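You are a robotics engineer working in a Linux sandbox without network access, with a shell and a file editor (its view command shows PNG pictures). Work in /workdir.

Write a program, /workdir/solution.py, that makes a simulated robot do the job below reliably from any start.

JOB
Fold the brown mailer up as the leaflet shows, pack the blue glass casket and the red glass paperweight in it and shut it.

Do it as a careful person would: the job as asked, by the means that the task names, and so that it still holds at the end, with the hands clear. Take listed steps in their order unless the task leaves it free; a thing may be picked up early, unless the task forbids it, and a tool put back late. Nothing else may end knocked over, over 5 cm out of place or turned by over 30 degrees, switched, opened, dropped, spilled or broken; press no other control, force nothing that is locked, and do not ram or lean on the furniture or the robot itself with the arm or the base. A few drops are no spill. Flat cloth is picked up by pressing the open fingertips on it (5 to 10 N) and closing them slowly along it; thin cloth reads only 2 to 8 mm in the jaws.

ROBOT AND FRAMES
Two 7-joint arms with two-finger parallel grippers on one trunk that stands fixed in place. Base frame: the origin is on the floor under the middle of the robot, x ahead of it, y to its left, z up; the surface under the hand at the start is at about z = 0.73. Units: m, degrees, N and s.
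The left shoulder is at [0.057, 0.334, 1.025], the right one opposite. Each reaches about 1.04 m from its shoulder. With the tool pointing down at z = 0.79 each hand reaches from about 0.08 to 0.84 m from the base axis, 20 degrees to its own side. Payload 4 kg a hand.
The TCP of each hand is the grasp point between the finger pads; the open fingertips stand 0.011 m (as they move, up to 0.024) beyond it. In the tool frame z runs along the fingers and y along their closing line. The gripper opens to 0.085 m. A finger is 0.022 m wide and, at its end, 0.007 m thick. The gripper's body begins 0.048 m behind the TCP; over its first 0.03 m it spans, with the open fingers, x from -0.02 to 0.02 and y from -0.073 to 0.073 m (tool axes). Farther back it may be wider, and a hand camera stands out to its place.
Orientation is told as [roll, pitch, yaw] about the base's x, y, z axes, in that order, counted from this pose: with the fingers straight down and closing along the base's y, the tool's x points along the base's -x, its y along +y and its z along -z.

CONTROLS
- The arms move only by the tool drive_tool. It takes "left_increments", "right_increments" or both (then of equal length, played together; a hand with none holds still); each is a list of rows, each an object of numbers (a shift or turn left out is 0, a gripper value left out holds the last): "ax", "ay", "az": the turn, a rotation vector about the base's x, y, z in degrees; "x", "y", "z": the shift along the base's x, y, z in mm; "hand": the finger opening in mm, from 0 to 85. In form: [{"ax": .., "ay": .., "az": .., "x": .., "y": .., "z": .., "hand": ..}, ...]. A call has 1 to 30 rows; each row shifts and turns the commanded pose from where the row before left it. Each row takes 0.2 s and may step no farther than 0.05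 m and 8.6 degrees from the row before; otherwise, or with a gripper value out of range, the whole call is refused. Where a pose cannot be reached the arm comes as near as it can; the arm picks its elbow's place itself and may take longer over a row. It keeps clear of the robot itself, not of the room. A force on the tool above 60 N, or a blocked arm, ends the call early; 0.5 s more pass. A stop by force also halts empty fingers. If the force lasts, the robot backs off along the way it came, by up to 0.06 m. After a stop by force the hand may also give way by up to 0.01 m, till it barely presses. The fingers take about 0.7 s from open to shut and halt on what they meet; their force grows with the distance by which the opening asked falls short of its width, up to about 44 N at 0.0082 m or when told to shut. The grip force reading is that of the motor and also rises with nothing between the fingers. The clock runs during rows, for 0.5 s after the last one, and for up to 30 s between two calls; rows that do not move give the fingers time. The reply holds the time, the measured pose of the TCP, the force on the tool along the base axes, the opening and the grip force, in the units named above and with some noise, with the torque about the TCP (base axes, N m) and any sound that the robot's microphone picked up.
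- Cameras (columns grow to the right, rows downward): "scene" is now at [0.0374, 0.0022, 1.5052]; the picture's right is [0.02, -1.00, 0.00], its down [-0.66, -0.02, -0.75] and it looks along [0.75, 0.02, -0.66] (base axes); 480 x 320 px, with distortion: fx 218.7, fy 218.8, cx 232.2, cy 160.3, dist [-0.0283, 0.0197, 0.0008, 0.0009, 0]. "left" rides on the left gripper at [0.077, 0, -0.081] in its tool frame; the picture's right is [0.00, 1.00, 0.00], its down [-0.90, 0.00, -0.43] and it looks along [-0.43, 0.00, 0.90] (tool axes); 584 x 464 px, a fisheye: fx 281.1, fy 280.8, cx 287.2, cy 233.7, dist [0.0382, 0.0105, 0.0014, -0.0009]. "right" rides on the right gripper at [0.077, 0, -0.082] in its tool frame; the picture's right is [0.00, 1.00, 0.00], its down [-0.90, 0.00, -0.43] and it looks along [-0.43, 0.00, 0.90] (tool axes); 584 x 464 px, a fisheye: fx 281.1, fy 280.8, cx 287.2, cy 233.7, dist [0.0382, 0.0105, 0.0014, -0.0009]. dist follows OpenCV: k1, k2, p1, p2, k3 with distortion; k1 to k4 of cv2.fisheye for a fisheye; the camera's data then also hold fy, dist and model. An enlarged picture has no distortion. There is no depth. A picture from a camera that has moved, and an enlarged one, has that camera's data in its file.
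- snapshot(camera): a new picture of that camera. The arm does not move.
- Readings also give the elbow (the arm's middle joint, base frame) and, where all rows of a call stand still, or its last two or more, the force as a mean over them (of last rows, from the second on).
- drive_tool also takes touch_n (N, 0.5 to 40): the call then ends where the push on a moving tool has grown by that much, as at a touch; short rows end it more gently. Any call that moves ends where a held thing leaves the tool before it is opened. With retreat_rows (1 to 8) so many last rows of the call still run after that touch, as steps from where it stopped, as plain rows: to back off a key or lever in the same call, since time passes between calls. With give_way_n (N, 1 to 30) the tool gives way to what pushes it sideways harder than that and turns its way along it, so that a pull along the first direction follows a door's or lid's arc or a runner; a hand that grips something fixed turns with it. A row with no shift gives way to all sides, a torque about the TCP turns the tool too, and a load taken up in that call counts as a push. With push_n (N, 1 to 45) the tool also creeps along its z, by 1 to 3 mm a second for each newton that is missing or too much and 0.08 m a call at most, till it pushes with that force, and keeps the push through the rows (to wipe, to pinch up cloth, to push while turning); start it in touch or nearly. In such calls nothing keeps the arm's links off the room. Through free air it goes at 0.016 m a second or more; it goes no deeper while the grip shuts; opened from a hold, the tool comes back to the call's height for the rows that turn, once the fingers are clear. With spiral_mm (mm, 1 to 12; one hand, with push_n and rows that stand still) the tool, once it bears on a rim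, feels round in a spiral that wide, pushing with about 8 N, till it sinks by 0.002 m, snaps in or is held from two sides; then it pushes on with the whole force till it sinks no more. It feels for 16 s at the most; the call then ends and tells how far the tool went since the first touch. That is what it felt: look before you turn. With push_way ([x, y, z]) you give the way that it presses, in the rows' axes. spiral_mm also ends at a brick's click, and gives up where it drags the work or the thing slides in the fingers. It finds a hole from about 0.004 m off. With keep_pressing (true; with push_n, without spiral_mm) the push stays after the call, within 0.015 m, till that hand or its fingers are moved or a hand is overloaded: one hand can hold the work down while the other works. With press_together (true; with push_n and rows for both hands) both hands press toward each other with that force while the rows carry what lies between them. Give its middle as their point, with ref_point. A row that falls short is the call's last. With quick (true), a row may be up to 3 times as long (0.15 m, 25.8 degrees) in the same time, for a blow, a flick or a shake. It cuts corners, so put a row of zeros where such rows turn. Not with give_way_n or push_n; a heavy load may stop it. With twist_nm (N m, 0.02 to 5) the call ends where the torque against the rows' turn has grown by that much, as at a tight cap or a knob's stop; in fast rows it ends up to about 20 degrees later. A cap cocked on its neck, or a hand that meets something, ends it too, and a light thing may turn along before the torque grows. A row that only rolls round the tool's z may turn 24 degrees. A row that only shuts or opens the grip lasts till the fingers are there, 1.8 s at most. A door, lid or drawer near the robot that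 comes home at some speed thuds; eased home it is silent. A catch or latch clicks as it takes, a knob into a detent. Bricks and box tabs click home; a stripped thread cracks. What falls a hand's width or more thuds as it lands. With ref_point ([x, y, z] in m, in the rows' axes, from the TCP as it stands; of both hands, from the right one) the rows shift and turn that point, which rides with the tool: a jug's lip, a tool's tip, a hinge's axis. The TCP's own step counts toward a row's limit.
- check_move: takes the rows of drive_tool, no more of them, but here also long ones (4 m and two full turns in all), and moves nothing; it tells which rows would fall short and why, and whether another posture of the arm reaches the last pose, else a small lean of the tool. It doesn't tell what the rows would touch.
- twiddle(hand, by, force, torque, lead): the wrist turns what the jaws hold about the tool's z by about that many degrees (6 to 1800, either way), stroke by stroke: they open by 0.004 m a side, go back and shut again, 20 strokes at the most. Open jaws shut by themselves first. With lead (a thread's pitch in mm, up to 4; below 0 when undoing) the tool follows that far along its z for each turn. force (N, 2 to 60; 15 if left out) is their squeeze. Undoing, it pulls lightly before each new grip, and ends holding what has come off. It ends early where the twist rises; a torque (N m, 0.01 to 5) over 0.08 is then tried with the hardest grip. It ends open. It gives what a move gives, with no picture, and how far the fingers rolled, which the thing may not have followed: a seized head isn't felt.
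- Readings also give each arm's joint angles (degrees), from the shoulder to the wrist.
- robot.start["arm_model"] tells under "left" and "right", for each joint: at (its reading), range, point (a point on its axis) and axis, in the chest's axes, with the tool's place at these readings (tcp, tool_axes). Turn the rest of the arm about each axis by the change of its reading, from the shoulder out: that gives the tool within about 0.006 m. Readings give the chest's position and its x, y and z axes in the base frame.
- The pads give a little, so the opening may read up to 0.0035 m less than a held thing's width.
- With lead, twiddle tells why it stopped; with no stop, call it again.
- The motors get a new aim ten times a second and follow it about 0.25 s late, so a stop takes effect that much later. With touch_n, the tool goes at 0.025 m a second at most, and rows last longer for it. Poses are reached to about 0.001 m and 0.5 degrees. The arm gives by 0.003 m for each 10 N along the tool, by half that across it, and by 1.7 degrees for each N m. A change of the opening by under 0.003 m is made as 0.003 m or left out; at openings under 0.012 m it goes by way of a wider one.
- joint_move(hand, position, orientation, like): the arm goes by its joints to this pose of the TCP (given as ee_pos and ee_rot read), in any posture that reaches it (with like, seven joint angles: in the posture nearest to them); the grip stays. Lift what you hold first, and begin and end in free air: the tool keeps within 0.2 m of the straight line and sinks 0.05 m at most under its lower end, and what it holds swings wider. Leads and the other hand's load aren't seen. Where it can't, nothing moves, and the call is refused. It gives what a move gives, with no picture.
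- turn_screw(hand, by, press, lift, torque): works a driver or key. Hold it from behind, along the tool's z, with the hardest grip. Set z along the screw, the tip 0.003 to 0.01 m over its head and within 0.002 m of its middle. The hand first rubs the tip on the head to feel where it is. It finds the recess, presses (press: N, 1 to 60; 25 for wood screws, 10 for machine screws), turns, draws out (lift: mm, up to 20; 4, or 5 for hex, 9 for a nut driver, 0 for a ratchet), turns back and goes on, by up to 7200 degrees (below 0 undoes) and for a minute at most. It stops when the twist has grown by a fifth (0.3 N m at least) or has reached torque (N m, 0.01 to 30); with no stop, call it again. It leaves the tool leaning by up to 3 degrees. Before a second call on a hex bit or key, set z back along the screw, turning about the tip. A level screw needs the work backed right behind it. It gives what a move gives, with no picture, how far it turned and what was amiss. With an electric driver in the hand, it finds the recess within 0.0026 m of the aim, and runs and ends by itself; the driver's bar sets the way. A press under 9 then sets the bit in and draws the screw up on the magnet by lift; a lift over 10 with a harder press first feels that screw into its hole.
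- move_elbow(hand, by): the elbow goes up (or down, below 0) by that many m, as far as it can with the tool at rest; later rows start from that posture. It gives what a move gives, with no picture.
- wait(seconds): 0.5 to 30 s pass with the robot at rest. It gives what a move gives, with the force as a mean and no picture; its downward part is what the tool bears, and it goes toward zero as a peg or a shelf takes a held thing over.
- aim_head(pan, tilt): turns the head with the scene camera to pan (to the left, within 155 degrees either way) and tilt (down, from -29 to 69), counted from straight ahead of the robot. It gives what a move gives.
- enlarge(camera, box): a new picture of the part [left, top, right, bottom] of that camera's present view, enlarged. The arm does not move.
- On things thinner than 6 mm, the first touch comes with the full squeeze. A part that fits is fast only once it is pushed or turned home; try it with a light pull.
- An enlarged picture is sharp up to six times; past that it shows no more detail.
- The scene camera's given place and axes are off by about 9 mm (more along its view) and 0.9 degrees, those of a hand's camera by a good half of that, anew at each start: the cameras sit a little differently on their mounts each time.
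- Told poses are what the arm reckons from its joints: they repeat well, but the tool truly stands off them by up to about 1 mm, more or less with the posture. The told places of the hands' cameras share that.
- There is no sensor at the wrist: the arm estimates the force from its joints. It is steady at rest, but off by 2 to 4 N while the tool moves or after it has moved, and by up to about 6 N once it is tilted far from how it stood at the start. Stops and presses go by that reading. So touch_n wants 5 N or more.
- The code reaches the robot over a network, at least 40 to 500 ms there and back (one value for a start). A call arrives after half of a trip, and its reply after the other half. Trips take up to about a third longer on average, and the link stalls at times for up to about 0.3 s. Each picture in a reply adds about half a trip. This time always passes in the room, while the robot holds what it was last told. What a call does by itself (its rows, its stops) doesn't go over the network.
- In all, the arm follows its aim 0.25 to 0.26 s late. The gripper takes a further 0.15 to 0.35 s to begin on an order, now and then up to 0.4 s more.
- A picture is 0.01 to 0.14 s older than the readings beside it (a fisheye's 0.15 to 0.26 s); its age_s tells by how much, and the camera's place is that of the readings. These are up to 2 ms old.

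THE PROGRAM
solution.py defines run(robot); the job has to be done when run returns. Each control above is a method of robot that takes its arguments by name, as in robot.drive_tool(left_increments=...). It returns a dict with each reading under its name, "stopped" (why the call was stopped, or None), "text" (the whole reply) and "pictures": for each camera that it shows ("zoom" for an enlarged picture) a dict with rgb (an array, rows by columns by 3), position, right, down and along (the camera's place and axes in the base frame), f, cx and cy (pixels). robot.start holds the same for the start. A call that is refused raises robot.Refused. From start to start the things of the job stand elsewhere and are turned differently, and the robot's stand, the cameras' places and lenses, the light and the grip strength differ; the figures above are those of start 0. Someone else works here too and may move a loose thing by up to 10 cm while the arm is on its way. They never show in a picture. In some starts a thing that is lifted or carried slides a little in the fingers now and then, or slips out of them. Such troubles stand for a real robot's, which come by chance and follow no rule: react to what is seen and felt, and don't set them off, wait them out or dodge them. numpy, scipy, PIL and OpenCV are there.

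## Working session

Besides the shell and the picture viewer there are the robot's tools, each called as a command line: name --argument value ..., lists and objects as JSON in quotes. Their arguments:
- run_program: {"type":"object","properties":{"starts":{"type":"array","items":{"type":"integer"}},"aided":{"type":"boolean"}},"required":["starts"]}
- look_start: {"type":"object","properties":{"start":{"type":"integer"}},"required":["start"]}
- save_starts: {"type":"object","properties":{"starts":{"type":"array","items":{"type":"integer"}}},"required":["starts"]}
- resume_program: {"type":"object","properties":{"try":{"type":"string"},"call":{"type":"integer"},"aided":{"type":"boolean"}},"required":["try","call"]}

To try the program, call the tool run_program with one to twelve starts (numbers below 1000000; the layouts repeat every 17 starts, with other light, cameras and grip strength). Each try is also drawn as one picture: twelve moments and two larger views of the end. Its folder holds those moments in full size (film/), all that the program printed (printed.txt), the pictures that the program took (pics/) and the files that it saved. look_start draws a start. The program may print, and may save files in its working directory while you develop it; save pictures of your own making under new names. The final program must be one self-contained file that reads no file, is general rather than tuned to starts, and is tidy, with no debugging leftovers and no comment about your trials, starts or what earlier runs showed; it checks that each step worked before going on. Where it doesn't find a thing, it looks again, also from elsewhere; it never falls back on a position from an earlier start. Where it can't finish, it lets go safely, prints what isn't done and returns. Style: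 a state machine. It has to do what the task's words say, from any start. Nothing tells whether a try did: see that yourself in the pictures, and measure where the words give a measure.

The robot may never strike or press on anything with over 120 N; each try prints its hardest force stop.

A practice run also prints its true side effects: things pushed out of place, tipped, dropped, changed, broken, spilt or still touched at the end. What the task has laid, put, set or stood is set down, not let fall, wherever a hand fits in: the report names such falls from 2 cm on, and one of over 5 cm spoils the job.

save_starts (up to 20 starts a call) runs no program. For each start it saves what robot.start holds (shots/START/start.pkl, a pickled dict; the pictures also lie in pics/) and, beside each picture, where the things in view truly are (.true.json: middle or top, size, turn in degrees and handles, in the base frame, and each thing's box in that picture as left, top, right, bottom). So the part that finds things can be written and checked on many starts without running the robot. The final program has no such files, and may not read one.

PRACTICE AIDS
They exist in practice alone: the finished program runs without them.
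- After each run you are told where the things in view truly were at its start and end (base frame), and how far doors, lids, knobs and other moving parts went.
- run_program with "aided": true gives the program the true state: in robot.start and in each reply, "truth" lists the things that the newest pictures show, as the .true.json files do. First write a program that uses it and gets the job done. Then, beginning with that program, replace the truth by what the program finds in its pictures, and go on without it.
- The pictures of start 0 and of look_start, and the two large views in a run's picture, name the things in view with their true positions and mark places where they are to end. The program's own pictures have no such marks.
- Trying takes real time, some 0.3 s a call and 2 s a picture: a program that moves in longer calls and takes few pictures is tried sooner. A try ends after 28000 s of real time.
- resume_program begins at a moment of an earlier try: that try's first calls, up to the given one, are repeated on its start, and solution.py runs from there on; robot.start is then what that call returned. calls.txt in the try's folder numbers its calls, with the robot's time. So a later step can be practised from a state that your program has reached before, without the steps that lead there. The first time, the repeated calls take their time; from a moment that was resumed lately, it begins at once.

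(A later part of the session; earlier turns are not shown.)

run_program --starts '[100,101,102,103,104,105,106,107,108,109,110,111]'

```text
start 100: the program ran to its end; ended at 1536 s after 650 calls; force stops 0; side effects: none; picture: runs/062_start100/film.png
truly, at the start (base frame, m): brown mailer middle [0.583, 0.133, 0.732], turned -115.0 degrees; blue glass casket middle [0.677, -0.206, 0.752], turned -84.0 degrees; brown mailer inside top [0.587, 0.132, 0.733], turned -115.0 degrees; red glass paperweight middle [0.572, -0.206, 0.75], turned 174.0 degrees; order board middle [0.632, -0.206, 0.735], turned -90.0 degrees; brown mailer right inner wall middle [0.501, -0.045, 0.732], turned to 0.0 degrees (shut 90.0, open 0.0); brown mailer right wall top middle [0.517, -0.012, 0.732], turned to 0.0 degrees (shut 90.0, open 0.0); brown mailer right front ear middle [0.456, 0.07, 0.732], turned to -0.0 degrees (shut 90.0, open 0.0); brown mailer front wall middle [0.501, 0.171, 0.732], turned to -0.0 degrees (shut 90.0, open 0.0); brown mailer right outer wall middle [0.532, 0.022, 0.732], turned to -0.0 degrees (shut 90.0, open 0.0); brown mailer right back ear middle [0.618, -0.004, 0.732], turned to -0.0 degrees (shut 90.0, open 0.0); brown mailer right lid wing middle [0.704, -0.035, 0.732], turned to -0.0 degrees (shut 90.0, open 0.0); brown mailer left front ear middle [0.548, 0.27, 0.732], turned to -0.0 degrees (shut 90.0, open 0.0); brown mailer left outer wall middle [0.634, 0.245, 0.732], turned to -0.0 degrees (shut 90.0, open 0.0); brown mailer back wall middle [0.666, 0.095, 0.732], turned to -0.0 degrees (shut 90.0, open 0.0); brown mailer left wall top middle [0.65, 0.278, 0.732], turned to -0.0 degrees (shut 90.0, open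 0.0)
truly, at the end (base frame, m): brown mailer middle [0.481, 0.134, 0.731], turned -82.0 degrees; brown mailer left wall top middle [0.469, 0.218, 0.799], turned to 91.8 degrees (shut 90.0, open 0.0); brown mailer left outer wall middle [0.469, 0.222, 0.766], turned to 89.6 degrees (shut 90.0, open 0.0); blue glass wheel middle [0.601, -0.616, 0.748], turned 90.0 degrees; brown mailer left front ear middle [0.438, 0.214, 0.764], turned to 89.5 degrees (shut 90.0, open 0.0); brown mailer left lid wing middle [0.472, 0.211, 0.772], turned to 89.1 degrees (shut 90.0, open 0.0); brown mailer left inner wall middle [0.47, 0.214, 0.766], turned to 87.6 degrees (shut 90.0, open 0.0); order board middle [0.632, -0.206, 0.735], turned -90.0 degrees
truly, parts that move: brown mailer right inner wall turns from 90 (shut) to 0 (open) degrees: 0 at the start, 0 to 111.6 on the way, 90.7 at the end; brown mailer right wall top turns from 90 (shut) to 0 (open) degrees: 0 at the start, -1 to 92.9 on the way, 88.7 at the end; brown mailer right front ear turns from 90 (shut) to 0 (open) degrees: -0 at the start, -30.2 to 147.8 on the way, 89.5 at the end; brown mailer front wall turns from 90 (shut) to 0 (open) degrees: -0 at the start, -0 to 149.3 on the way, 89.3 at the end; brown mailer right outer wall turns from 90 (shut) to 0 (open) degrees: -0 at the start, -0.4 to 90.9 on the way, 89.6 at the end; brown mailer right back ear turns from 90 (shut) to 0 (open) degrees: -0 at the start, -35 to 145.2 on the way, 89.5 at the end; brown mailer right lid wing turns from 90 (shut) to 0 (open) degrees: -0 at the start, -0 to 150.3 on the way, 89.1 at the end; brown mailer left front ear turns from 90 (shut) to 0 (open) degrees: -0 at the start, -30.2 to 148.2 on the way, 89.5 at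 the end
The mailer is folded, packed and shut.

start 101: the program ran to its end; ended at 1353 s after 687 calls; force stops 0; side effects: none; picture: runs/062_start101/film.png
truly, at the start (base frame, m): brown mailer middle [0.631, 0.063, 0.731], turned 38.0 degrees; blue glass casket middle [0.618, -0.272, 0.752], turned -128.0 degrees; brown mailer inside top [0.628, 0.067, 0.733], turned 38.0 degrees; red glass paperweight middle [0.543, -0.198, 0.75], turned 130.0 degrees; brown mailer lid middle [0.522, 0.206, 0.731], turned to -0.0 degrees (shut 90.0, open 0.0); brown mailer left lid wing middle [0.441, 0.143, 0.731], turned to 0.0 degrees (shut 90.0, open 0.0); brown mailer back wall middle [0.576, 0.135, 0.731], turned to -0.0 degrees (shut 90.0, open 0.0); brown mailer tuck flap middle [0.47, 0.273, 0.731], turned to -0.0 degrees (shut 90.0, open 0.0); brown mailer right lid wing middle [0.603, 0.268, 0.731], turned to 0.0 degrees (shut 90.0, open 0.0); brown mailer left back ear middle [0.489, 0.067, 0.731], turned to 0.0 degrees (shut 90.0, open 0.0); brown mailer right back ear middle [0.664, 0.201, 0.731], turned to 0.0 degrees (shut 90.0, open 0.0); order board middle [0.586, -0.24, 0.735], turned -134.0 degrees; brown mailer left outer wall middle [0.534, -0.011, 0.731], turned to -0.0 degrees (shut 90.0, open 0.0); brown mailer left wall top middle [0.504, -0.034, 0.731], turned to 0.0 degrees (shut 90.0, open 0.0); brown mailer right outer wall middle [0.728, 0.138, 0.731], turned to -0.0 degrees (shut 90.0, open 0.0); brown mailer left inner wall middle [0.475, -0.056, 0.731], turned to 0.0 degrees (shut 90.0, open 0.0)
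truly, at the end (base frame, m): brown mailer middle [0.496, 0.131, 0.731], turned -85.0 degrees; order board middle [0.586, -0.24, 0.735], turned -134.0 degrees; brown mailer left wall top middle [0.488, 0.216, 0.799], turned to 91.2 degrees (shut 90.0, open 0.0); brown mailer left outer wall middle [0.488, 0.22, 0.766], turned to 89.6 degrees (shut 90.0, open 0.0); brown mailer left front ear middle [0.456, 0.213, 0.764], turned to 89.5 degrees (shut 90.0, open 0.0); brown mailer left inner wall middle [0.488, 0.213, 0.766], turned to 88.2 degrees (shut 90.0, open 0.0); brown mailer left lid wing middle [0.49, 0.209, 0.772], turned to 89.1 degrees (shut 90.0, open 0.0)
truly, parts that move: brown mailer lid turns from 90 (shut) to 0 (open) degrees: -0 at the start, -3 to 91.4 on the way, 91.3 at the end; brown mailer left lid wing turns from 90 (shut) to 0 (open) degrees: 0 at the start, -10 to 152.9 on the way, 89.1 at the end; brown mailer back wall turns from 90 (shut) to 0 (open) degrees: -0 at the start, -0 to 148.6 on the way, 91.1 at the end; brown mailer tuck flap turns from 90 (shut) to 0 (open) degrees: -0 at the start, -0 to 116 on the way, 88.3 at the end; brown mailer right lid wing turns from 90 (shut) to 0 (open) degrees: 0 at the start, 0 to 150.4 on the way, 89.1 at the end; brown mailer left back ear turns from 90 (shut) to 0 (open) degrees: 0 at the start, -28.4 to 148.7 on the way, 89.5 at the end; brown mailer right back ear turns from 90 (shut) to 0 (open) degrees: 0 at the start, -28.4 to 145.8 on the way, 89.5 at the end; brown mailer left outer wall turns from 90 (shut) to 0 (open) degrees: -0 at the start, -0 to 90.4 on the way, 89.6 at the end
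lay the blank square: the blank does not yet lie square
lay the blank square: the blank does not yet lie square
lay the blank square: the blank does not yet lie square
The mailer is folded, packed and shut.

start 102: the program ran to its end; ended at 1431 s after 659 calls; force stops 0; side effects: none; picture: runs/062_start102/film.png
truly, at the start (base frame, m): brown mailer middle [0.591, 0.221, 0.731], turned -39.0 degrees; blue glass casket middle [0.654, -0.046, 0.752], turned -48.0 degrees; brown mailer inside top [0.593, 0.224, 0.733], turned -39.0 degrees; red glass paperweight middle [0.569, -0.108, 0.75], turned -150.0 degrees; brown mailer left back ear middle [0.562, 0.36, 0.731], turned to 0.0 degrees (shut 90.0, open 0.0); brown mailer left outer wall middle [0.496, 0.298, 0.731], turned to -0.0 degrees (shut 90.0, open 0.0); brown mailer left wall top middle [0.467, 0.322, 0.731], turned to 0.0 degrees (shut 90.0, open 0.0); brown mailer left lid wing middle [0.625, 0.425, 0.731], turned to 0.0 degrees (shut 90.0, open 0.0); brown mailer back wall middle [0.648, 0.291, 0.731], turned to -0.0 degrees (shut 90.0, open 0.0); brown mailer left inner wall middle [0.438, 0.345, 0.731], turned to 0.0 degrees (shut 90.0, open 0.0); brown mailer lid middle [0.704, 0.36, 0.731], turned to -0.0 degrees (shut 90.0, open 0.0); brown mailer left front ear middle [0.449, 0.221, 0.731], turned to -0.0 degrees (shut 90.0, open 0.0); brown mailer front wall middle [0.534, 0.151, 0.731], turned to 0.0 degrees (shut 90.0, open 0.0); brown mailer tuck flap middle [0.758, 0.426, 0.731], turned to -0.0 degrees (shut 90.0, open 0.0); brown mailer right back ear middle [0.732, 0.221, 0.731], turned to 0.0 degrees (shut 90.0, open 0.0); order board middle [0.617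, -0.073, 0.735], turned -54.0 degrees
truly, at the end (base frame, m): brown mailer middle [0.478, 0.171, 0.731], turned -84.0 degrees; brown mailer left wall top middle [0.469, 0.256, 0.799], turned to 92.0 degrees (shut 90.0, open 0.0); blue glass wheel middle [0.601, -0.516, 0.748], turned 90.0 degrees; brown mailer left outer wall middle [0.469, 0.259, 0.766], turned to 89.6 degrees (shut 90.0, open 0.0); brown mailer left front ear middle [0.438, 0.252, 0.764], turned to 89.5 degrees (shut 90.0, open 0.0); brown mailer left lid wing middle [0.472, 0.248, 0.772], turned to 89.1 degrees (shut 90.0, open 0.0); brown mailer left inner wall middle [0.47, 0.252, 0.766], turned to 87.4 degrees (shut 90.0, open 0.0); kaleidoscope barrel middle [0.599, -0.652, 0.795], turned -82.0 degrees; brown mailer lid middle [0.478, 0.171, 0.797], turned to 91.4 degrees (shut 90.0, open 0.0); wheel board middle [0.673, -0.58, 0.741], turned -90.0 degrees; brown mailer front wall middle [0.421, 0.165, 0.765], turned to 89.3 degrees (shut 90.0, open 0.0); brown mailer tuck flap middle [0.424, 0.166, 0.764], turned to 88.3 degrees (shut 90.0, open 0.0)
truly, parts that move: brown mailer left back ear turns from 90 (shut) to 0 (open) degrees: 0 at the start, -30.8 to 145.1 on the way, 89.5 at the end; brown mailer left outer wall turns from 90 (shut) to 0 (open) degrees: -0 at the start, -0 to 90.3 on the way, 89.6 at the end; brown mailer left wall top turns from 90 (shut) to 0 (open) degrees: 0 at the start, -0.1 to 98.7 on the way, 92 at the end; brown mailer left lid wing turns from 90 (shut) to 0 (open) degrees: 0 at the start, -9.7 to 150.3 on the way, 89.1 at the end; brown mailer back wall turns from 90 (shut) to 0 (open) degrees: -0 at the start, -0 to 149.2 on the way, 91.1 at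 the end; brown mailer left inner wall turns from 90 (shut) to 0 (open) degrees: 0 at the start, 0 to 110.3 on the way, 87.4 at the end; brown mailer lid turns from 90 (shut) to 0 (open) degrees: -0 at the start, -2.9 to 91.4 on the way, 91.4 at the end; brown mailer left front ear turns from 90 (shut) to 0 (open) degrees: -0 at the start, -28.4 to 147.6 on the way, 89.5 at the end
lay the blank square: the blank does not yet lie square
The mailer is folded, packed and shut.

start 103: the program ran to its end; ended at 1352 s after 651 calls; force stops 0; side effects: none; picture: runs/062_start103/film.png
truly, at the start (base frame, m): brown mailer middle [0.595, 0.282, 0.731], turned -95.0 degrees; blue glass casket middle [0.717, -0.137, 0.752], turned 73.0 degrees; brown mailer inside top [0.599, 0.281, 0.733], turned -95.0 degrees; red glass paperweight middle [0.813, -0.178, 0.75], turned -29.0 degrees; brown mailer left front ear middle [0.517, 0.4, 0.731], turned to -0.0 degrees (shut 90.0, open 0.0); brown mailer left outer wall middle [0.607, 0.404, 0.731], turned to -0.0 degrees (shut 90.0, open 0.0); brown mailer front wall middle [0.505, 0.29, 0.731], turned to 0.0 degrees (shut 90.0, open 0.0); brown mailer left wall top middle [0.61, 0.441, 0.731], turned to 0.0 degrees (shut 90.0, open 0.0); brown mailer left inner wall middle [0.614, 0.477, 0.731], turned to 0.0 degrees (shut 90.0, open 0.0); brown mailer left back ear middle [0.694, 0.383, 0.731], turned to 0.0 degrees (shut 90.0, open 0.0); brown mailer back wall middle [0.685, 0.273, 0.731], turned to -0.0 degrees (shut 90.0, open 0.0); brown mailer right front ear middle [0.496, 0.18, 0.731], turned to -0.0 degrees (shut 90.0, open 0.0); brown mailer right outer wall middle [0.584, 0.16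, 0.731], turned to -0.0 degrees (shut 90.0, open 0.0); brown mailer left lid wing middle [0.783, 0.367, 0.731], turned to 0.0 degrees (shut 90.0, open 0.0); brown mailer right wall top middle [0.58, 0.123, 0.731], turned to 0.0 degrees (shut 90.0, open 0.0); brown mailer right back ear middle [0.673, 0.164, 0.731], turned to 0.0 degrees (shut 90.0, open 0.0)
truly, at the end (base frame, m): brown mailer middle [0.553, 0.139, 0.731], turned -84.0 degrees; brown mailer inside top [0.557, 0.139, 0.733], turned -84.0 degrees; brown mailer left wall top middle [0.544, 0.223, 0.799], turned to 91.4 degrees (shut 90.0, open 0.0); brown mailer left front ear middle [0.513, 0.22, 0.764], turned to 89.5 degrees (shut 90.0, open 0.0); brown mailer left outer wall middle [0.544, 0.227, 0.766], turned to 89.6 degrees (shut 90.0, open 0.0); brown mailer left inner wall middle [0.545, 0.22, 0.766], turned to 88.0 degrees (shut 90.0, open 0.0); brown mailer left lid wing middle [0.547, 0.216, 0.772], turned to 89.1 degrees (shut 90.0, open 0.0); blue glass wheel middle [0.701, -0.566, 0.748], turned 90.0 degrees
truly, parts that move: brown mailer left front ear turns from 90 (shut) to 0 (open) degrees: -0 at the start, -27.8 to 145.7 on the way, 89.5 at the end; brown mailer left outer wall turns from 90 (shut) to 0 (open) degrees: -0 at the start, -0 to 90.4 on the way, 89.6 at the end; brown mailer front wall turns from 90 (shut) to 0 (open) degrees: 0 at the start, -0.7 to 148.6 on the way, 89.3 at the end; brown mailer left wall top turns from 90 (shut) to 0 (open) degrees: 0 at the start, -0.2 to 98.3 on the way, 91.4 at the end; brown mailer left inner wall turns from 90 (shut) to 0 (open) degrees: 0 at the start, -0.1 to 106.3 on the way, 88 at the end; brown mailer left back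 ear turns from 90 (shut) to 0 (open) degrees: 0 at the start, -29.8 to 144.7 on the way, 89.5 at the end; brown mailer back wall turns from 90 (shut) to 0 (open) degrees: -0 at the start, -0 to 148.9 on the way, 91 at the end; brown mailer right front ear turns from 90 (shut) to 0 (open) degrees: -0 at the start, -27.8 to 148.8 on the way, 89.5 at the end
The mailer is folded, packed and shut.

start 104: the program ran to its end; ended at 1462 s after 657 calls; force stops 0; side effects: none; picture: runs/062_start104/film.png
truly, at the start (base frame, m): brown mailer middle [0.585, 0.074, 0.731], turned -53.0 degrees; blue glass casket middle [0.665, -0.267, 0.752], turned 1.0 degrees; brown mailer inside top [0.588, 0.077, 0.733], turned -53.0 degrees; red glass paperweight middle [0.656, -0.372, 0.75], turned -101.0 degrees; brown mailer left wall top middle [0.488, 0.202, 0.731], turned to 0.0 degrees (shut 90.0, open 0.0); brown mailer left outer wall middle [0.511, 0.172, 0.731], turned to -0.0 degrees (shut 90.0, open 0.0); brown mailer left inner wall middle [0.466, 0.231, 0.731], turned to 0.0 degrees (shut 90.0, open 0.0); brown mailer left back ear middle [0.589, 0.216, 0.731], turned to 0.0 degrees (shut 90.0, open 0.0); brown mailer left front ear middle [0.447, 0.108, 0.731], turned to -0.0 degrees (shut 90.0, open 0.0); order board middle [0.661, -0.312, 0.735], turned -5.0 degrees; brown mailer back wall middle [0.657, 0.129, 0.731], turned to -0.0 degrees (shut 90.0, open 0.0); brown mailer left lid wing middle [0.666, 0.264, 0.731], turned to 0.0 degrees (shut 90.0, open 0.0); brown mailer front wall middle [0.513, 0.02, 0.731], turned to 0.0 degrees (shut 90.0, open 0.0); brown mailer lid middle [0.728, 0.183, 0.731], turned to -0.0 degrees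 (shut 90.0, open 0.0); brown mailer right back ear middle [0.723, 0.041, 0.731], turned to 0.0 degrees (shut 90.0, open 0.0); brown mailer right front ear middle [0.581, -0.067, 0.731], turned to -0.0 degrees (shut 90.0, open 0.0)
truly, at the end (base frame, m): brown mailer middle [0.474, 0.128, 0.731], turned -84.0 degrees; brown mailer left wall top middle [0.465, 0.213, 0.799], turned to 91.7 degrees (shut 90.0, open 0.0); order board middle [0.661, -0.312, 0.735], turned -5.0 degrees; brown mailer left outer wall middle [0.464, 0.216, 0.766], turned to 89.6 degrees (shut 90.0, open 0.0); brown mailer left front ear middle [0.433, 0.209, 0.764], turned to 89.5 degrees (shut 90.0, open 0.0); brown mailer left lid wing middle [0.467, 0.205, 0.772], turned to 89.1 degrees (shut 90.0, open 0.0); brown mailer left inner wall middle [0.465, 0.209, 0.766], turned to 87.7 degrees (shut 90.0, open 0.0)
truly, parts that move: brown mailer left wall top turns from 90 (shut) to 0 (open) degrees: 0 at the start, -0.1 to 99.4 on the way, 91.7 at the end; brown mailer left outer wall turns from 90 (shut) to 0 (open) degrees: -0 at the start, -0 to 90.4 on the way, 89.6 at the end; brown mailer left inner wall turns from 90 (shut) to 0 (open) degrees: 0 at the start, 0 to 106.3 on the way, 87.7 at the end; brown mailer left back ear turns from 90 (shut) to 0 (open) degrees: 0 at the start, -28.7 to 146 on the way, 89.5 at the end; brown mailer left front ear turns from 90 (shut) to 0 (open) degrees: -0 at the start, -30.2 to 147.9 on the way, 89.5 at the end; brown mailer back wall turns from 90 (shut) to 0 (open) degrees: -0 at the start, -0 to 148.6 on the way, 91 at the end; brown mailer left lid wing turns from 90 (shut) to 0 (open) degrees: 0 at the start, -9.4 to 150.3 on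 the way, 89.1 at the end; brown mailer front wall turns from 90 (shut) to 0 (open) degrees: 0 at the start, 0 to 149.2 on the way, 89.3 at the end
lay the blank square: the blank does not yet lie square
The mailer is folded, packed and shut.

start 105: the program ran to its end; ended at 1434 s after 650 calls; force stops 0; side effects: none; picture: runs/062_start105/film.png
truly, at the start (base frame, m): brown mailer middle [0.572, 0.324, 0.731], turned -46.0 degrees; blue glass casket middle [0.517, -0.083, 0.752], turned 109.0 degrees; brown mailer inside top [0.575, 0.327, 0.733], turned -46.0 degrees; red glass paperweight middle [0.62, -0.06, 0.75], turned 7.0 degrees; brown mailer left back ear middle [0.56, 0.465, 0.731], turned to 0.0 degrees (shut 90.0, open 0.0); brown mailer left lid wing middle [0.631, 0.522, 0.731], turned to 0.0 degrees (shut 90.0, open 0.0); brown mailer left wall top middle [0.461, 0.44, 0.731], turned to 0.0 degrees (shut 90.0, open 0.0); brown mailer left inner wall middle [0.436, 0.466, 0.731], turned to 0.0 degrees (shut 90.0, open 0.0); order board middle [0.561, -0.073, 0.735], turned 103.0 degrees; brown mailer left outer wall middle [0.487, 0.413, 0.731], turned to -0.0 degrees (shut 90.0, open 0.0); brown mailer back wall middle [0.637, 0.387, 0.731], turned to -0.0 degrees (shut 90.0, open 0.0); brown mailer lid middle [0.702, 0.448, 0.731], turned to -0.0 degrees (shut 90.0, open 0.0); brown mailer left front ear middle [0.431, 0.342, 0.731], turned to -0.0 degrees (shut 90.0, open 0.0); brown mailer tuck flap middle [0.763, 0.507, 0.731], turned to -0.0 degrees (shut 90.0, open 0.0); brown mailer front wall middle [0.507, 0.262, 0.731], turned to 0.0 degrees (shut 90.0, open 0.0); brown mailer right lid wing middle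 [0.772, 0.374, 0.731], turned to 0.0 degrees (shut 90.0, open 0.0)
truly, at the end (base frame, m): brown mailer middle [0.482, 0.181, 0.731], turned -83.0 degrees; brown mailer inside top [0.486, 0.182, 0.733], turned -83.0 degrees; brown mailer left wall top middle [0.471, 0.266, 0.799], turned to 92.0 degrees (shut 90.0, open 0.0); blue glass wheel middle [0.601, -0.516, 0.748], turned 90.0 degrees; brown mailer left outer wall middle [0.471, 0.269, 0.766], turned to 89.6 degrees (shut 90.0, open 0.0); brown mailer left front ear middle [0.44, 0.262, 0.764], turned to 89.5 degrees (shut 90.0, open 0.0); brown mailer left lid wing middle [0.474, 0.258, 0.772], turned to 89.1 degrees (shut 90.0, open 0.0); brown mailer left inner wall middle [0.472, 0.262, 0.766], turned to 87.4 degrees (shut 90.0, open 0.0); kaleidoscope barrel middle [0.599, -0.652, 0.795], turned -82.0 degrees; brown mailer lid middle [0.482, 0.181, 0.797], turned to 91.3 degrees (shut 90.0, open 0.0); wheel board middle [0.673, -0.58, 0.741], turned -90.0 degrees; brown mailer front wall middle [0.425, 0.174, 0.765], turned to 89.2 degrees (shut 90.0, open 0.0); brown mailer tuck flap middle [0.428, 0.175, 0.764], turned to 88.3 degrees (shut 90.0, open 0.0); brown mailer back wall middle [0.537, 0.188, 0.766], turned to 91.1 degrees (shut 90.0, open 0.0)
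truly, parts that move: brown mailer left back ear turns from 90 (shut) to 0 (open) degrees: 0 at the start, -32.8 to 146.5 on the way, 89.5 at the end; brown mailer left lid wing turns from 90 (shut) to 0 (open) degrees: 0 at the start, -9.8 to 151.7 on the way, 89.1 at the end; brown mailer left wall top turns from 90 (shut) to 0 (open) degrees: 0 at the start, -0.1 to 98.2 on the way, 92 at the end; brown mailer left inner wall turns from 90 (shut) to 0 (open) degrees: 0 at the start, -0.1 to 106.7 on the way, 87.4 at the end; brown mailer left outer wall turns from 90 (shut) to 0 (open) degrees: -0 at the start, -0 to 90.4 on the way, 89.6 at the end; brown mailer back wall turns from 90 (shut) to 0 (open) degrees: -0 at the start, -0 to 149.7 on the way, 91.1 at the end; brown mailer lid turns from 90 (shut) to 0 (open) degrees: -0 at the start, -3.1 to 91.3 on the way, 91.3 at the end; brown mailer left front ear turns from 90 (shut) to 0 (open) degrees: -0 at the start, -28 to 145.9 on the way, 89.5 at the end
The mailer is folded, packed and shut.

start 106: the program ran to its end; ended at 1241 s after 621 calls; force stops 0; side effects: none; picture: runs/062_start106/film.png
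truly, at the start (base frame, m): brown mailer middle [0.431, 0.278, 0.731], turned -77.0 degrees; blue glass casket middle [0.533, -0.076, 0.752], turned -72.0 degrees; brown mailer inside top [0.435, 0.279, 0.733], turned -77.0 degrees; red glass paperweight middle [0.43, -0.098, 0.75], turned -174.0 degrees; brown mailer left back ear middle [0.494, 0.405, 0.731], turned to 0.0 degrees (shut 90.0, open 0.0); brown mailer left lid wing middle [0.584, 0.417, 0.731], turned to 0.0 degrees (shut 90.0, open 0.0); brown mailer left outer wall middle [0.404, 0.397, 0.731], turned to -0.0 degrees (shut 90.0, open 0.0); brown mailer back wall middle [0.52, 0.298, 0.731], turned to -0.0 degrees (shut 90.0, open 0.0); brown mailer left wall top middle [0.396, 0.434, 0.731], turned to 0.0 degrees (shut 90.0, open 0.0); brown mailer lid middle [0.606, 0.317, 0.731], turned to -0.0 degrees (shut 90.0, open 0.0); brown mailer left inner wall middle [0.388, 0.469, 0.731], turned to 0.0 degrees (shut 90.0, open 0.0); order board middle [0.489, -0.086, 0.735], turned -78.0 degrees; brown mailer left front ear middle [0.32, 0.365, 0.731], turned to -0.0 degrees (shut 90.0, open 0.0); brown mailer tuck flap middle [0.69, 0.336, 0.731], turned to -0.0 degrees (shut 90.0, open 0.0); brown mailer front wall middle [0.344, 0.258, 0.731], turned to -0.0 degrees (shut 90.0, open 0.0); brown mailer right back ear middle [0.543, 0.19, 0.731], turned to 0.0 degrees (shut 90.0, open 0.0)
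truly, at the end (base frame, m): brown mailer middle [0.479, 0.2, 0.731], turned -81.0 degrees; brown mailer inside top [0.483, 0.2, 0.733], turned -81.0 degrees; brown mailer left wall top middle [0.466, 0.284, 0.799], turned to 91.4 degrees (shut 90.0, open 0.0); blue glass wheel middle [0.551, -0.566, 0.748], turned 90.0 degrees; brown mailer left outer wall middle [0.466, 0.287, 0.766], turned to 89.6 degrees (shut 90.0, open 0.0); brown mailer left front ear middle [0.435, 0.279, 0.764], turned to 89.5 degrees (shut 90.0, open 0.0); brown mailer left lid wing middle [0.469, 0.276, 0.772], turned to 89.1 degrees (shut 90.0, open 0.0); brown mailer left inner wall middle [0.467, 0.28, 0.766], turned to 88.0 degrees (shut 90.0, open 0.0); kaleidoscope barrel middle [0.549, -0.702, 0.795], turned -82.0 degrees; brown mailer lid middle [0.479, 0.2, 0.797], turned to 91.4 degrees (shut 90.0, open 0.0); brown mailer front wall middle [0.423, 0.191, 0.765], turned to 89.3 degrees (shut 90.0, open 0.0); brown mailer tuck flap middle [0.426, 0.192, 0.764], turned to 88.3 degrees (shut 90.0, open 0.0); order board middle [0.489, -0.086, 0.735], turned -78.0 degrees; wheel board middle [0.623, -0.63, 0.741], turned -90.0 degrees; brown mailer back wall middle [0.534, 0.208, 0.766], turned to 91.1 degrees (shut 90.0, open 0.0); red glass wheel middle [0.695, -0.566, 0.748], turned 170.0 degrees
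truly, parts that move: brown mailer left back ear turns from 90 (shut) to 0 (open) degrees: 0 at the start, -33.9 to 145.5 on the way, 89.5 at the end; brown mailer left lid wing turns from 90 (shut) to 0 (open) degrees: 0 at the start, -9.3 to 151.5 on the way, 89.1 at the end; brown mailer left outer wall turns from 90 (shut) to 0 (open) degrees: -0 at the start, -0 to 90.4 on the way, 89.6 at the end; brown mailer back wall turns from 90 (shut) to 0 (open) degrees: -0 at the start, -0 to 150 on the way, 91.1 at the end; brown mailer left wall top turns from 90 (shut) to 0 (open) degrees: 0 at the start, -0.2 to 98.2 on the way, 91.4 at the end; brown mailer lid turns from 90 (shut) to 0 (open) degrees: -0 at the start, -2.8 to 91.4 on the way, 91.4 at the end; brown mailer left inner wall turns from 90 (shut) to 0 (open) degrees: 0 at the start, -0.1 to 110.4 on the way, 88 at the end; brown mailer left front ear turns from 90 (shut) to 0 (open) degrees: -0 at the start, -30.1 to 146.8 on the way, 89.5 at the end
The mailer is folded, packed and shut.

start 107: the program ran to its end; ended at 1247 s after 628 calls; force stops 0; side effects: none; picture: runs/062_start107/film.png
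truly, at the start (base frame, m): brown mailer middle [0.465, 0.213, 0.731], turned -93.0 degrees; blue glass casket middle [0.581, -0.246, 0.752], turned -134.0 degrees; brown mailer inside top [0.469, 0.213, 0.733], turned -93.0 degrees; red glass paperweight middle [0.513, -0.166, 0.75], turned 124.0 degrees; order board middle [0.552, -0.212, 0.735], turned -140.0 degrees; brown mailer back wall middle [0.556, 0.208, 0.731], turned to -0.0 degrees (shut 90.0, open 0.0); brown mailer right inner wall middle [0.454, 0.017, 0.731], turned to 0.0 degrees (shut 90.0, open 0.0); brown mailer left back ear middle [0.561, 0.318, 0.731], turned to 0.0 degrees (shut 90.0, open 0.0); brown mailer left outer wall middle [0.472, 0.336, 0.731], turned to -0.0 degrees (shut 90.0, open 0.0); brown mailer front wall middle [0.375, 0.219, 0.731], turned to 0.0 degrees (shut 90.0, open 0.0); brown mailer right wall top middle [0.456, 0.054, 0.731], turned to 0.0 degrees (shut 90.0, open 0.0); brown mailer right back ear middle [0.548, 0.098, 0.731], turned to 0.0 degrees (shut 90.0, open 0.0); brown mailer right outer wall middle [0.458, 0.091, 0.731], turned to -0.0 degrees (shut 90.0, open 0.0); brown mailer lid middle [0.644, 0.203, 0.731], turned to -0.0 degrees (shut 90.0, open 0.0); brown mailer left wall top middle [0.475, 0.373, 0.731], turned to 0.0 degrees (shut 90.0, open 0.0); brown mailer left front ear middle [0.383, 0.328, 0.731], turned to -0.0 degrees (shut 90.0, open 0.0)
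truly, at the end (base frame, m): brown mailer middle [0.483, 0.125, 0.731], turned -81.0 degrees; blue glass wheel middle [0.501, -0.616, 0.748], turned 90.0 degrees; order board middle [0.552, -0.212, 0.735], turned -140.0 degrees; brown mailer left wall top middle [0.469, 0.209, 0.799], turned to 90.8 degrees (shut 90.0, open 0.0); brown mailer left outer wall middle [0.469, 0.212, 0.766], turned to 89.6 degrees (shut 90.0, open 0.0); brown mailer left front ear middle [0.438, 0.204, 0.764], turned to 89.5 degrees (shut 90.0, open 0.0); brown mailer left inner wall middle [0.47, 0.205, 0.766], turned to 88.6 degrees (shut 90.0, open 0.0); brown mailer left lid wing middle [0.472, 0.202, 0.772], turned to 89.1 degrees (shut 90.0, open 0.0); kaleidoscope barrel middle [0.499, -0.751, 0.795], turned -82.0 degrees; red glass wheel middle [0.645, -0.616, 0.748], turned 170.0 degrees; wheel board middle [0.573, -0.68, 0.741], turned -90.0 degrees
truly, parts that move: brown mailer back wall turns from 90 (shut) to 0 (open) degrees: -0 at the start, -0 to 151.8 on the way, 91.1 at the end; brown mailer right inner wall turns from 90 (shut) to 0 (open) degrees: 0 at the start, 0 to 109.9 on the way, 90.1 at the end; brown mailer left back ear turns from 90 (shut) to 0 (open) degrees: 0 at the start, -40.7 to 146.9 on the way, 89.5 at the end; brown mailer left outer wall turns from 90 (shut) to 0 (open) degrees: -0 at the start, -0 to 90.4 on the way, 89.6 at the end; brown mailer front wall turns from 90 (shut) to 0 (open) degrees: 0 at the start, 0 to 150.6 on the way, 89.3 at the end; brown mailer right wall top turns from 90 (shut) to 0 (open) degrees: 0 at the start, -1.1 to 92.9 on the way, 89.3 at the end; brown mailer right back ear turns from 90 (shut) to 0 (open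) degrees: 0 at the start, -40.7 to 145.3 on the way, 89.5 at the end; brown mailer right outer wall turns from 90 (shut) to 0 (open) degrees: -0 at the start, -0.1 to 91 on the way, 89.6 at the end
The mailer is folded, packed and shut.

start 108: the program ran to its end; ended at 1440 s after 655 calls; force stops 0; side effects: none; picture: runs/062_start108/film.png
truly, at the start (base frame, m): brown mailer middle [0.606, 0.174, 0.731], turned -123.0 degrees; blue glass casket middle [0.627, -0.112, 0.752], turned 64.0 degrees; brown mailer inside top [0.61, 0.172, 0.733], turned -123.0 degrees; red glass paperweight middle [0.716, -0.167, 0.75], turned -38.0 degrees; brown mailer front wall middle [0.531, 0.223, 0.731], turned to 0.0 degrees (shut 90.0, open 0.0); brown mailer right front ear middle [0.472, 0.129, 0.731], turned to -0.0 degrees (shut 90.0, open 0.0); brown mailer left front ear middle [0.591, 0.315, 0.731], turned to -0.0 degrees (shut 90.0, open 0.0); brown mailer right outer wall middle [0.54, 0.071, 0.731], turned to -0.0 degrees (shut 90.0, open 0.0); brown mailer right wall top middle [0.52, 0.039, 0.731], turned to 0.0 degrees (shut 90.0, open 0.0); brown mailer left outer wall middle [0.673, 0.277, 0.731], turned to -0.0 degrees (shut 90.0, open 0.0); brown mailer back wall middle [0.683, 0.125, 0.731], turned to -0.0 degrees (shut 90.0, open 0.0); brown mailer right inner wall middle [0.501, 0.008, 0.731], turned to 0.0 degrees (shut 90.0, open 0.0); brown mailer left wall top middle [0.693, 0.309, 0.731], turned to 0.0 degrees (shut 90.0, open 0.0); order board middle [0.665, -0.136, 0.735], turned 58.0 degrees; brown mailer right back ear middle [0.622, 0.033, 0.731], turned to 0.0 degrees (shut 90.0, open 0.0); brown mailer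 left back ear middle [0.741, 0.219, 0.731], turned to 0.0 degrees (shut 90.0, open 0.0)
truly, at the end (base frame, m): brown mailer middle [0.501, 0.156, 0.731], turned -85.0 degrees; brown mailer inside top [0.505, 0.156, 0.733], turned -85.0 degrees; brown mailer left wall top middle [0.494, 0.241, 0.799], turned to 91.6 degrees (shut 90.0, open 0.0); brown mailer left outer wall middle [0.493, 0.244, 0.766], turned to 89.6 degrees (shut 90.0, open 0.0); brown mailer left lid wing middle [0.496, 0.233, 0.772], turned to 89.1 degrees (shut 90.0, open 0.0); brown mailer left inner wall middle [0.494, 0.237, 0.766], turned to 87.8 degrees (shut 90.0, open 0.0); blue glass wheel middle [0.651, -0.566, 0.748], turned 90.0 degrees; kaleidoscope barrel middle [0.649, -0.701, 0.795], turned -82.0 degrees; brown mailer lid middle [0.502, 0.156, 0.797], turned to 91.4 degrees (shut 90.0, open 0.0)
truly, parts that move: brown mailer front wall turns from 90 (shut) to 0 (open) degrees: 0 at the start, -0.5 to 149.6 on the way, 89.3 at the end; brown mailer right front ear turns from 90 (shut) to 0 (open) degrees: -0 at the start, -31.8 to 149.6 on the way, 89.5 at the end; brown mailer left front ear turns from 90 (shut) to 0 (open) degrees: -0 at the start, -31.8 to 145.4 on the way, 89.5 at the end; brown mailer right outer wall turns from 90 (shut) to 0 (open) degrees: -0 at the start, -0.1 to 91.8 on the way, 89.6 at the end; brown mailer right wall top turns from 90 (shut) to 0 (open) degrees: 0 at the start, -1 to 93.9 on the way, 90.1 at the end; brown mailer left outer wall turns from 90 (shut) to 0 (open) degrees: -0 at the start, -0 to 90.4 on the way, 89.6 at the end; brown mailer back wall turns from 90 (shut) to 0 (open) degrees: -0 at the start, -0 to 148.6 on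 the way, 91 at the end; brown mailer right inner wall turns from 90 (shut) to 0 (open) degrees: 0 at the start, 0 to 110.2 on the way, 89.3 at the end
The mailer is folded, packed and shut.

start 109: the program ran to its end; ended at 1408 s after 647 calls; force stops 0; side effects: none; picture: runs/062_start109/film.png
truly, at the start (base frame, m): brown mailer middle [0.461, 0.137, 0.731], turned -113.0 degrees; blue glass casket middle [0.501, -0.147, 0.752], turned -4.0 degrees; brown mailer inside top [0.465, 0.135, 0.733], turned -113.0 degrees; red glass paperweight middle [0.484, -0.251, 0.75], turned -106.0 degrees; order board middle [0.494, -0.192, 0.735], turned -10.0 degrees; brown mailer right lid wing middle [0.586, -0.028, 0.731], turned to 0.0 degrees (shut 90.0, open 0.0); brown mailer right back ear middle [0.5, 0.001, 0.731], turned to 0.0 degrees (shut 90.0, open 0.0); brown mailer right inner wall middle [0.384, -0.044, 0.731], turned to 0.0 degrees (shut 90.0, open 0.0); brown mailer right wall top middle [0.398, -0.01, 0.731], turned to 0.0 degrees (shut 90.0, open 0.0); brown mailer front wall middle [0.379, 0.173, 0.731], turned to 0.0 degrees (shut 90.0, open 0.0); brown mailer right outer wall middle [0.413, 0.024, 0.731], turned to -0.0 degrees (shut 90.0, open 0.0); brown mailer left front ear middle [0.423, 0.273, 0.731], turned to -0.0 degrees (shut 90.0, open 0.0); brown mailer left outer wall middle [0.51, 0.249, 0.731], turned to -0.0 degrees (shut 90.0, open 0.0); brown mailer back wall middle [0.545, 0.101, 0.731], turned to -0.0 degrees (shut 90.0, open 0.0); brown mailer right front ear middle [0.336, 0.071, 0.731], turned to -0.0 degrees (shut 90.0, open 0.0); brown mailer left wall top middle [0.525, 0.284, 0.731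], turned to 0.0 degrees (shut 90.0, open 0.0)
truly, at the end (base frame, m): brown mailer middle [0.482, 0.128, 0.731], turned -81.0 degrees; order board middle [0.494, -0.192, 0.735], turned -10.0 degrees; blue glass wheel middle [0.551, -0.616, 0.748], turned 90.0 degrees; brown mailer left wall top middle [0.468, 0.212, 0.799], turned to 91.6 degrees (shut 90.0, open 0.0); brown mailer left outer wall middle [0.468, 0.215, 0.766], turned to 89.6 degrees (shut 90.0, open 0.0); brown mailer left front ear middle [0.437, 0.207, 0.764], turned to 89.5 degrees (shut 90.0, open 0.0); brown mailer left lid wing middle [0.471, 0.205, 0.772], turned to 89.1 degrees (shut 90.0, open 0.0); brown mailer left inner wall middle [0.469, 0.208, 0.766], turned to 87.8 degrees (shut 90.0, open 0.0); kaleidoscope barrel middle [0.549, -0.752, 0.795], turned -82.0 degrees
truly, parts that move: brown mailer right lid wing turns from 90 (shut) to 0 (open) degrees: 0 at the start, 0 to 149.2 on the way, 89.1 at the end; brown mailer right back ear turns from 90 (shut) to 0 (open) degrees: 0 at the start, -32.2 to 144.6 on the way, 89.5 at the end; brown mailer right inner wall turns from 90 (shut) to 0 (open) degrees: 0 at the start, 0 to 110.3 on the way, 90.6 at the end; brown mailer right wall top turns from 90 (shut) to 0 (open) degrees: 0 at the start, -0.9 to 92.9 on the way, 88.8 at the end; brown mailer front wall turns from 90 (shut) to 0 (open) degrees: 0 at the start, 0 to 148.5 on the way, 89.3 at the end; brown mailer right outer wall turns from 90 (shut) to 0 (open) degrees: -0 at the start, -0 to 92.2 on the way, 89.6 at the end; brown mailer left front ear turns from 90 (shut) to 0 (open) degrees: -0 at the start, -27.8 to 148.9 on the way, 89.5 at the end; brown mailer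 left outer wall turns from 90 (shut) to 0 (open) degrees: -0 at the start, -0 to 90.4 on the way, 89.6 at the end
The mailer is folded, packed and shut.

start 110: the program ran to its end; ended at 1595 s after 763 calls; force stops 0; side effects: none; picture: runs/062_start110/film.png
truly, at the start (base frame, m): brown mailer middle [0.593, 0.281, 0.731], turned -57.0 degrees; blue glass casket middle [0.686, -0.049, 0.752], turned 11.0 degrees; brown mailer inside top [0.597, 0.283, 0.733], turned -57.0 degrees; red glass paperweight middle [0.695, -0.154, 0.75], turned -91.0 degrees; brown mailer left wall top middle [0.506, 0.414, 0.731], turned to 0.0 degrees (shut 90.0, open 0.0); brown mailer left outer wall middle [0.526, 0.383, 0.731], turned to -0.0 degrees (shut 90.0, open 0.0); brown mailer left inner wall middle [0.486, 0.445, 0.731], turned to 0.0 degrees (shut 90.0, open 0.0); brown mailer left front ear middle [0.459, 0.324, 0.731], turned to -0.0 degrees (shut 90.0, open 0.0); brown mailer left back ear middle [0.608, 0.422, 0.731], turned to 0.0 degrees (shut 90.0, open 0.0); brown mailer front wall middle [0.518, 0.231, 0.731], turned to 0.0 degrees (shut 90.0, open 0.0); brown mailer back wall middle [0.669, 0.33, 0.731], turned to -0.0 degrees (shut 90.0, open 0.0); brown mailer left lid wing middle [0.687, 0.464, 0.731], turned to 0.0 degrees (shut 90.0, open 0.0); brown mailer lid middle [0.744, 0.379, 0.731], turned to -0.0 degrees (shut 90.0, open 0.0); brown mailer right front ear middle [0.579, 0.14, 0.731], turned to -0.0 degrees (shut 90.0, open 0.0); brown mailer right outer wall middle [0.661, 0.178, 0.731], turned to -0.0 degrees (shut 90.0, open 0.0); brown mailer right back ear middle [0.728, 0.237, 0.731], turned to 0.0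 degrees (shut 90.0, open 0.0)
truly, at the end (base frame, m): brown mailer middle [0.547, 0.177, 0.731], turned -83.0 degrees; blue glass casket middle [0.544, 0.221, 0.745], turned 98.0 degrees; brown mailer inside top [0.551, 0.178, 0.733], turned -83.0 degrees; brown mailer left wall top middle [0.536, 0.262, 0.799], turned to 91.7 degrees (shut 90.0, open 0.0); brown mailer left lid wing middle [0.532, 0.254, 0.805], turned to 88.5 degrees (shut 90.0, open 0.0); brown mailer left front ear middle [0.506, 0.258, 0.764], turned to 89.5 degrees (shut 90.0, open 0.0); brown mailer left outer wall middle [0.536, 0.265, 0.766], turned to 89.6 degrees (shut 90.0, open 0.0); blue glass wheel middle [0.651, -0.516, 0.748], turned 90.0 degrees; brown mailer tuck flap middle [0.48, 0.169, 0.842], turned to 53.2 degrees (shut 90.0, open 0.0); kaleidoscope barrel middle [0.649, -0.652, 0.795], turned -82.0 degrees; brown mailer lid middle [0.554, 0.178, 0.827], turned to 59.1 degrees (shut 90.0, open 0.0); brown mailer front wall middle [0.492, 0.17, 0.765], turned to 91.0 degrees (shut 90.0, open 0.0)
truly, parts that move: brown mailer left wall top turns from 90 (shut) to 0 (open) degrees: 0 at the start, -0.2 to 98.1 on the way, 91.7 at the end; brown mailer left outer wall turns from 90 (shut) to 0 (open) degrees: -0 at the start, -0 to 90.4 on the way, 89.6 at the end; brown mailer left inner wall turns from 90 (shut) to 0 (open) degrees: 0 at the start, 0 to 107.4 on the way, 87.7 at the end; brown mailer left front ear turns from 90 (shut) to 0 (open) degrees: -0 at the start, -38.7 to 147.1 on the way, 89.5 at the end; brown mailer left back ear turns from 90 (shut) to 0 (open) degrees: 0 at the start, -29.3 to 146.7 on the way, 89.5 at the end; brown mailer front wall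 turns from 90 (shut) to 0 (open) degrees: 0 at the start, -0.1 to 151.4 on the way, 91 at the end; brown mailer back wall turns from 90 (shut) to 0 (open) degrees: -0 at the start, -0 to 148.8 on the way, 91.1 at the end; brown mailer left lid wing turns from 90 (shut) to 0 (open) degrees: 0 at the start, -9.5 to 149.4 on the way, 88.5 at the end
shut the lid: the lid did not stay shut
shut the lid: the lid did not stay shut
shut the lid: the lid did not stay shut
shut the lid: the lid did not stay shut
Not done: shut the lid

start 111: the program ran to its end; ended at 1323 s after 651 calls; force stops 0; side effects: none; picture: runs/062_start111/film.png
truly, at the start (base frame, m): brown mailer middle [0.509, 0.243, 0.731], turned -107.0 degrees; blue glass casket middle [0.517, -0.1, 0.752], turned 105.0 degrees; brown mailer inside top [0.512, 0.242, 0.733], turned -107.0 degrees; red glass paperweight middle [0.621, -0.083, 0.75], turned 3.0 degrees; brown mailer left front ear middle [0.455, 0.374, 0.731], turned to -0.0 degrees (shut 90.0, open 0.0); brown mailer left outer wall middle [0.544, 0.36, 0.731], turned to -0.0 degrees (shut 90.0, open 0.0); brown mailer left wall top middle [0.554, 0.396, 0.731], turned to 0.0 degrees (shut 90.0, open 0.0); brown mailer left inner wall middle [0.565, 0.431, 0.731], turned to 0.0 degrees (shut 90.0, open 0.0); brown mailer front wall middle [0.422, 0.269, 0.731], turned to 0.0 degrees (shut 90.0, open 0.0); brown mailer left back ear middle [0.625, 0.323, 0.731], turned to 0.0 degrees (shut 90.0, open 0.0); order board middle [0.561, -0.092, 0.735], turned 99.0 degrees; brown mailer back wall middle [0.596, 0.217, 0.731], turned to -0.0 degrees (shut 90.0, open 0.0); brown mailer right inner wall middle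 [0.453, 0.054, 0.731], turned to 0.0 degrees (shut 90.0, open 0.0); brown mailer left lid wing middle [0.71, 0.29, 0.731], turned to 0.0 degrees (shut 90.0, open 0.0); brown mailer right wall top middle [0.463, 0.09, 0.731], turned to 0.0 degrees (shut 90.0, open 0.0); brown mailer right front ear middle [0.392, 0.163, 0.731], turned to -0.0 degrees (shut 90.0, open 0.0)
truly, at the end (base frame, m): brown mailer middle [0.481, 0.163, 0.731], turned -79.0 degrees; brown mailer inside top [0.485, 0.164, 0.733], turned -79.0 degrees; brown mailer left wall top middle [0.466, 0.247, 0.799], turned to 91.1 degrees (shut 90.0, open 0.0); blue glass wheel middle [0.601, -0.566, 0.748], turned 90.0 degrees; brown mailer left outer wall middle [0.465, 0.25, 0.766], turned to 89.6 degrees (shut 90.0, open 0.0); brown mailer left front ear middle [0.435, 0.241, 0.764], turned to 89.5 degrees (shut 90.0, open 0.0); brown mailer left lid wing middle [0.469, 0.239, 0.772], turned to 89.1 degrees (shut 90.0, open 0.0); brown mailer left inner wall middle [0.466, 0.243, 0.766], turned to 88.3 degrees (shut 90.0, open 0.0); kaleidoscope barrel middle [0.599, -0.701, 0.795], turned -82.0 degrees; brown mailer lid middle [0.482, 0.163, 0.797], turned to 91.3 degrees (shut 90.0, open 0.0); order board middle [0.561, -0.092, 0.735], turned 99.0 degrees
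truly, parts that move: brown mailer left front ear turns from 90 (shut) to 0 (open) degrees: -0 at the start, -30 to 149.2 on the way, 89.5 at the end; brown mailer left outer wall turns from 90 (shut) to 0 (open) degrees: -0 at the start, -0 to 90.4 on the way, 89.6 at the end; brown mailer left wall top turns from 90 (shut) to 0 (open) degrees: 0 at the start, -0.2 to 98.1 on the way, 91.1 at the end; brown mailer left inner wall turns from 90 (shut) to 0 (open) degrees: 0 at the start, -0.1 to 106.4 on the way, 88.3 at the end; brown mailer front wall turns from 90 (shut) to 0 (open) degrees: 0 at the start, 0 to 149.2 on the way, 89.3 at the end; brown mailer left back ear turns from 90 (shut) to 0 (open) degrees: 0 at the start, -33.8 to 143.1 on the way, 89.5 at the end; brown mailer back wall turns from 90 (shut) to 0 (open) degrees: -0 at the start, -0 to 150 on the way, 91.1 at the end; brown mailer right inner wall turns from 90 (shut) to 0 (open) degrees: 0 at the start, 0 to 110.4 on the way, 90.6 at the end
The mailer is folded, packed and shut.
```

```bash
cd /workdir; ls runs/062_start110 runs/062_start110/film; ls runs/062_start110/pics | tail -64 | grep png | tr '\n' ' '; tail -150 runs/062_start110/calls.txt | tr '\n' ';' | cut -c1-4000
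```

```text
runs/062_start110:
calls.txt
film
film.png
pics
printed.txt
solution.py

runs/062_start110/film:
00_0s.png
01_70s.png
02_127s.png
03_252s.png
04_502s.png
05_693s.png
06_957s.png
07_1045s.png
08_1198s.png
09_1468s.png
10_1525s.png
11_1595s.png
685_zoom.png 686_scene.png 691_left.png 692_zoom.png 716_left.png 718_zoom.png 721_left.png 723_zoom.png 732_left.png 733_zoom.png 734_scene.png 747_left.png 749_zoom.png 750_scene.png 754_left.png 756_zoom.png 762_left.png 763_zoom.png 764_scene.png 777_left.png 779_zoom.png 780_scene.png 783_left.png 785_zoom.png 791_left.png 792_zoom.png 793_scene.png 806_left.png 808_zoom.png 809_scene.png 813_left.png 815_zoom.png 614 1287.0 s drive_tool;615 1289.3 s drive_tool;616 1296.1 s drive_tool;617 1298.8 s drive_tool;618 1300.7 s move_elbow;619 1304.5 s drive_tool;620 1305.5 s move_elbow;621 1306.7 s drive_tool;622 1310.6 s drive_tool;623 1311.7 s wait;624 1311.9 s snapshot;625 1315.1 s drive_tool;626 1315.2 s enlarge;627 1322.2 s drive_tool;628 1325.0 s drive_tool;629 1327.2 s move_elbow;630 1328.4 s wait;631 1328.5 s snapshot;632 1328.9 s enlarge;633 1329.4 s snapshot;634 1333.2 s drive_tool;635 1334.4 s drive_tool;636 1339.1 s drive_tool;637 1340.2 s wait;638 1340.4 s snapshot;639 1340.7 s enlarge;640 1344.7 s drive_tool;641 1346.6 s drive_tool;642 1348.9 s drive_tool;643 1355.6 s drive_tool;644 1358.3 s drive_tool;645 1360.6 s move_elbow;646 1364.0 s drive_tool;647 1365.7 s drive_tool;648 1368.4 s drive_tool;649 1369.7 s drive_tool;650 1371.4 s drive_tool;651 1373.5 s drive_tool;652 1375.6 s drive_tool;653 1378.4 s drive_tool;654 1379.7 s drive_tool;655 1382.2 s drive_tool;656 1385.1 s drive_tool;657 1390.8 s wait;658 1394.1 s drive_tool;659 1395.3 s drive_tool;660 1399.2 s drive_tool;661 1400.4 s wait;662 1400.6 s snapshot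;663 1403.0 s drive_tool;664 1403.2 s enlarge;665 1405.8 s drive_tool;666 1407.0 s wait;667 1407.4 s snapshot;668 1409.9 s drive_tool;669 1410.0 s enlarge;670 1411.4 s drive_tool;671 1414.0 s joint_move;672 1415.5 s drive_tool;673 1416.4 s drive_tool;674 1422.9 s joint_move;675 1423.8 s drive_tool;676 1429.3 s drive_tool;677 1430.5 s wait;678 1430.7 s snapshot;679 1431.0 s enlarge;680 1431.3 s snapshot;681 1436.4 s drive_tool;682 1438.8 s drive_tool;683 1441.1 s drive_tool;684 1442.8 s drive_tool;685 1445.3 s drive_tool;686 1448.3 s drive_tool;687 1454.0 s wait;688 1456.5 s drive_tool;689 1457.7 s drive_tool;690 1461.6 s drive_tool;691 1462.6 s move_elbow;692 1463.8 s wait;693 1464.0 s snapshot;694 1467.1 s drive_tool;695 1467.3 s enlarge;696 1467.7 s snapshot;697 1472.1 s drive_tool;698 1473.3 s move_elbow;699 1474.5 s wait;700 1474.6 s snapshot;701 1477.8 s drive_tool;702 1478.0 s enlarge;703 1480.1 s drive_tool;704 1481.8 s joint_move;705 1482.7 s drive_tool;706 1487.5 s drive_tool;707 1488.7 s wait;708 1488.9 s snapshot;709 1489.2 s enlarge;710 1489.6 s snapshot;711 1494.9 s drive_tool;712 1496.6 s drive_tool;713 1498.9 s drive_tool;714 1500.5 s drive_tool;715 1503.0 s drive_tool;716 1505.3 s drive_tool;717 1511.0 s wait;718 1513.5 s drive_tool;719 1514.6 s drive_tool;720 1518.8 s drive_tool;721 1520.6 s move_elbow;722 1521.8 s wait;723 1522.0 s snapshot;724 1524.6 s drive_tool;725 1524.8 s enlarge;726 1525.2 s snapshot;727 1529.1 s drive_tool;728 1530.3 s wait;729 1530.7 s snapshot;730 1533.8 s drive_tool;731 1534.0 s enlarge;732 1535.2 s drive_tool;733 1537.4 s joint_move;734 1539.0 s drive_tool;735 1543.9 s drive_tool;736 1545.1 s wait;737 1545.2 s snapshot;738 1545.5 s enlarge;739 1545.9 s snapshot;740 1551.2 s drive_tool;741 1552.9 s drive_tool;742 1555.2 s drive_tool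;743 1556.3 s drive_tool;744 1558.8 s drive_tool;745 1561.1 s drive_tool;746 1566.7 s wait;747 1569.2 s drive_tool;748 1570.3 s drive_tool;749 1574.3 s drive_tool;750 1575.6 s move_elbow;751 1576.8 s wait;752 1577.0 s snapshot;753 1580.1 s drive_tool;754 1580.3 s enlarge;755 1580.7 s snapshot;756 1585.5 s drive_tool;757 1587.3 s move_elbow;758 1588.5 s wait;759 1588.6 s snapshot;760 1591.8 s drive_tool;761 1592.0 s enlarge;762 1593.2 s drive_tool;763 1595.4 s joint_move;
```

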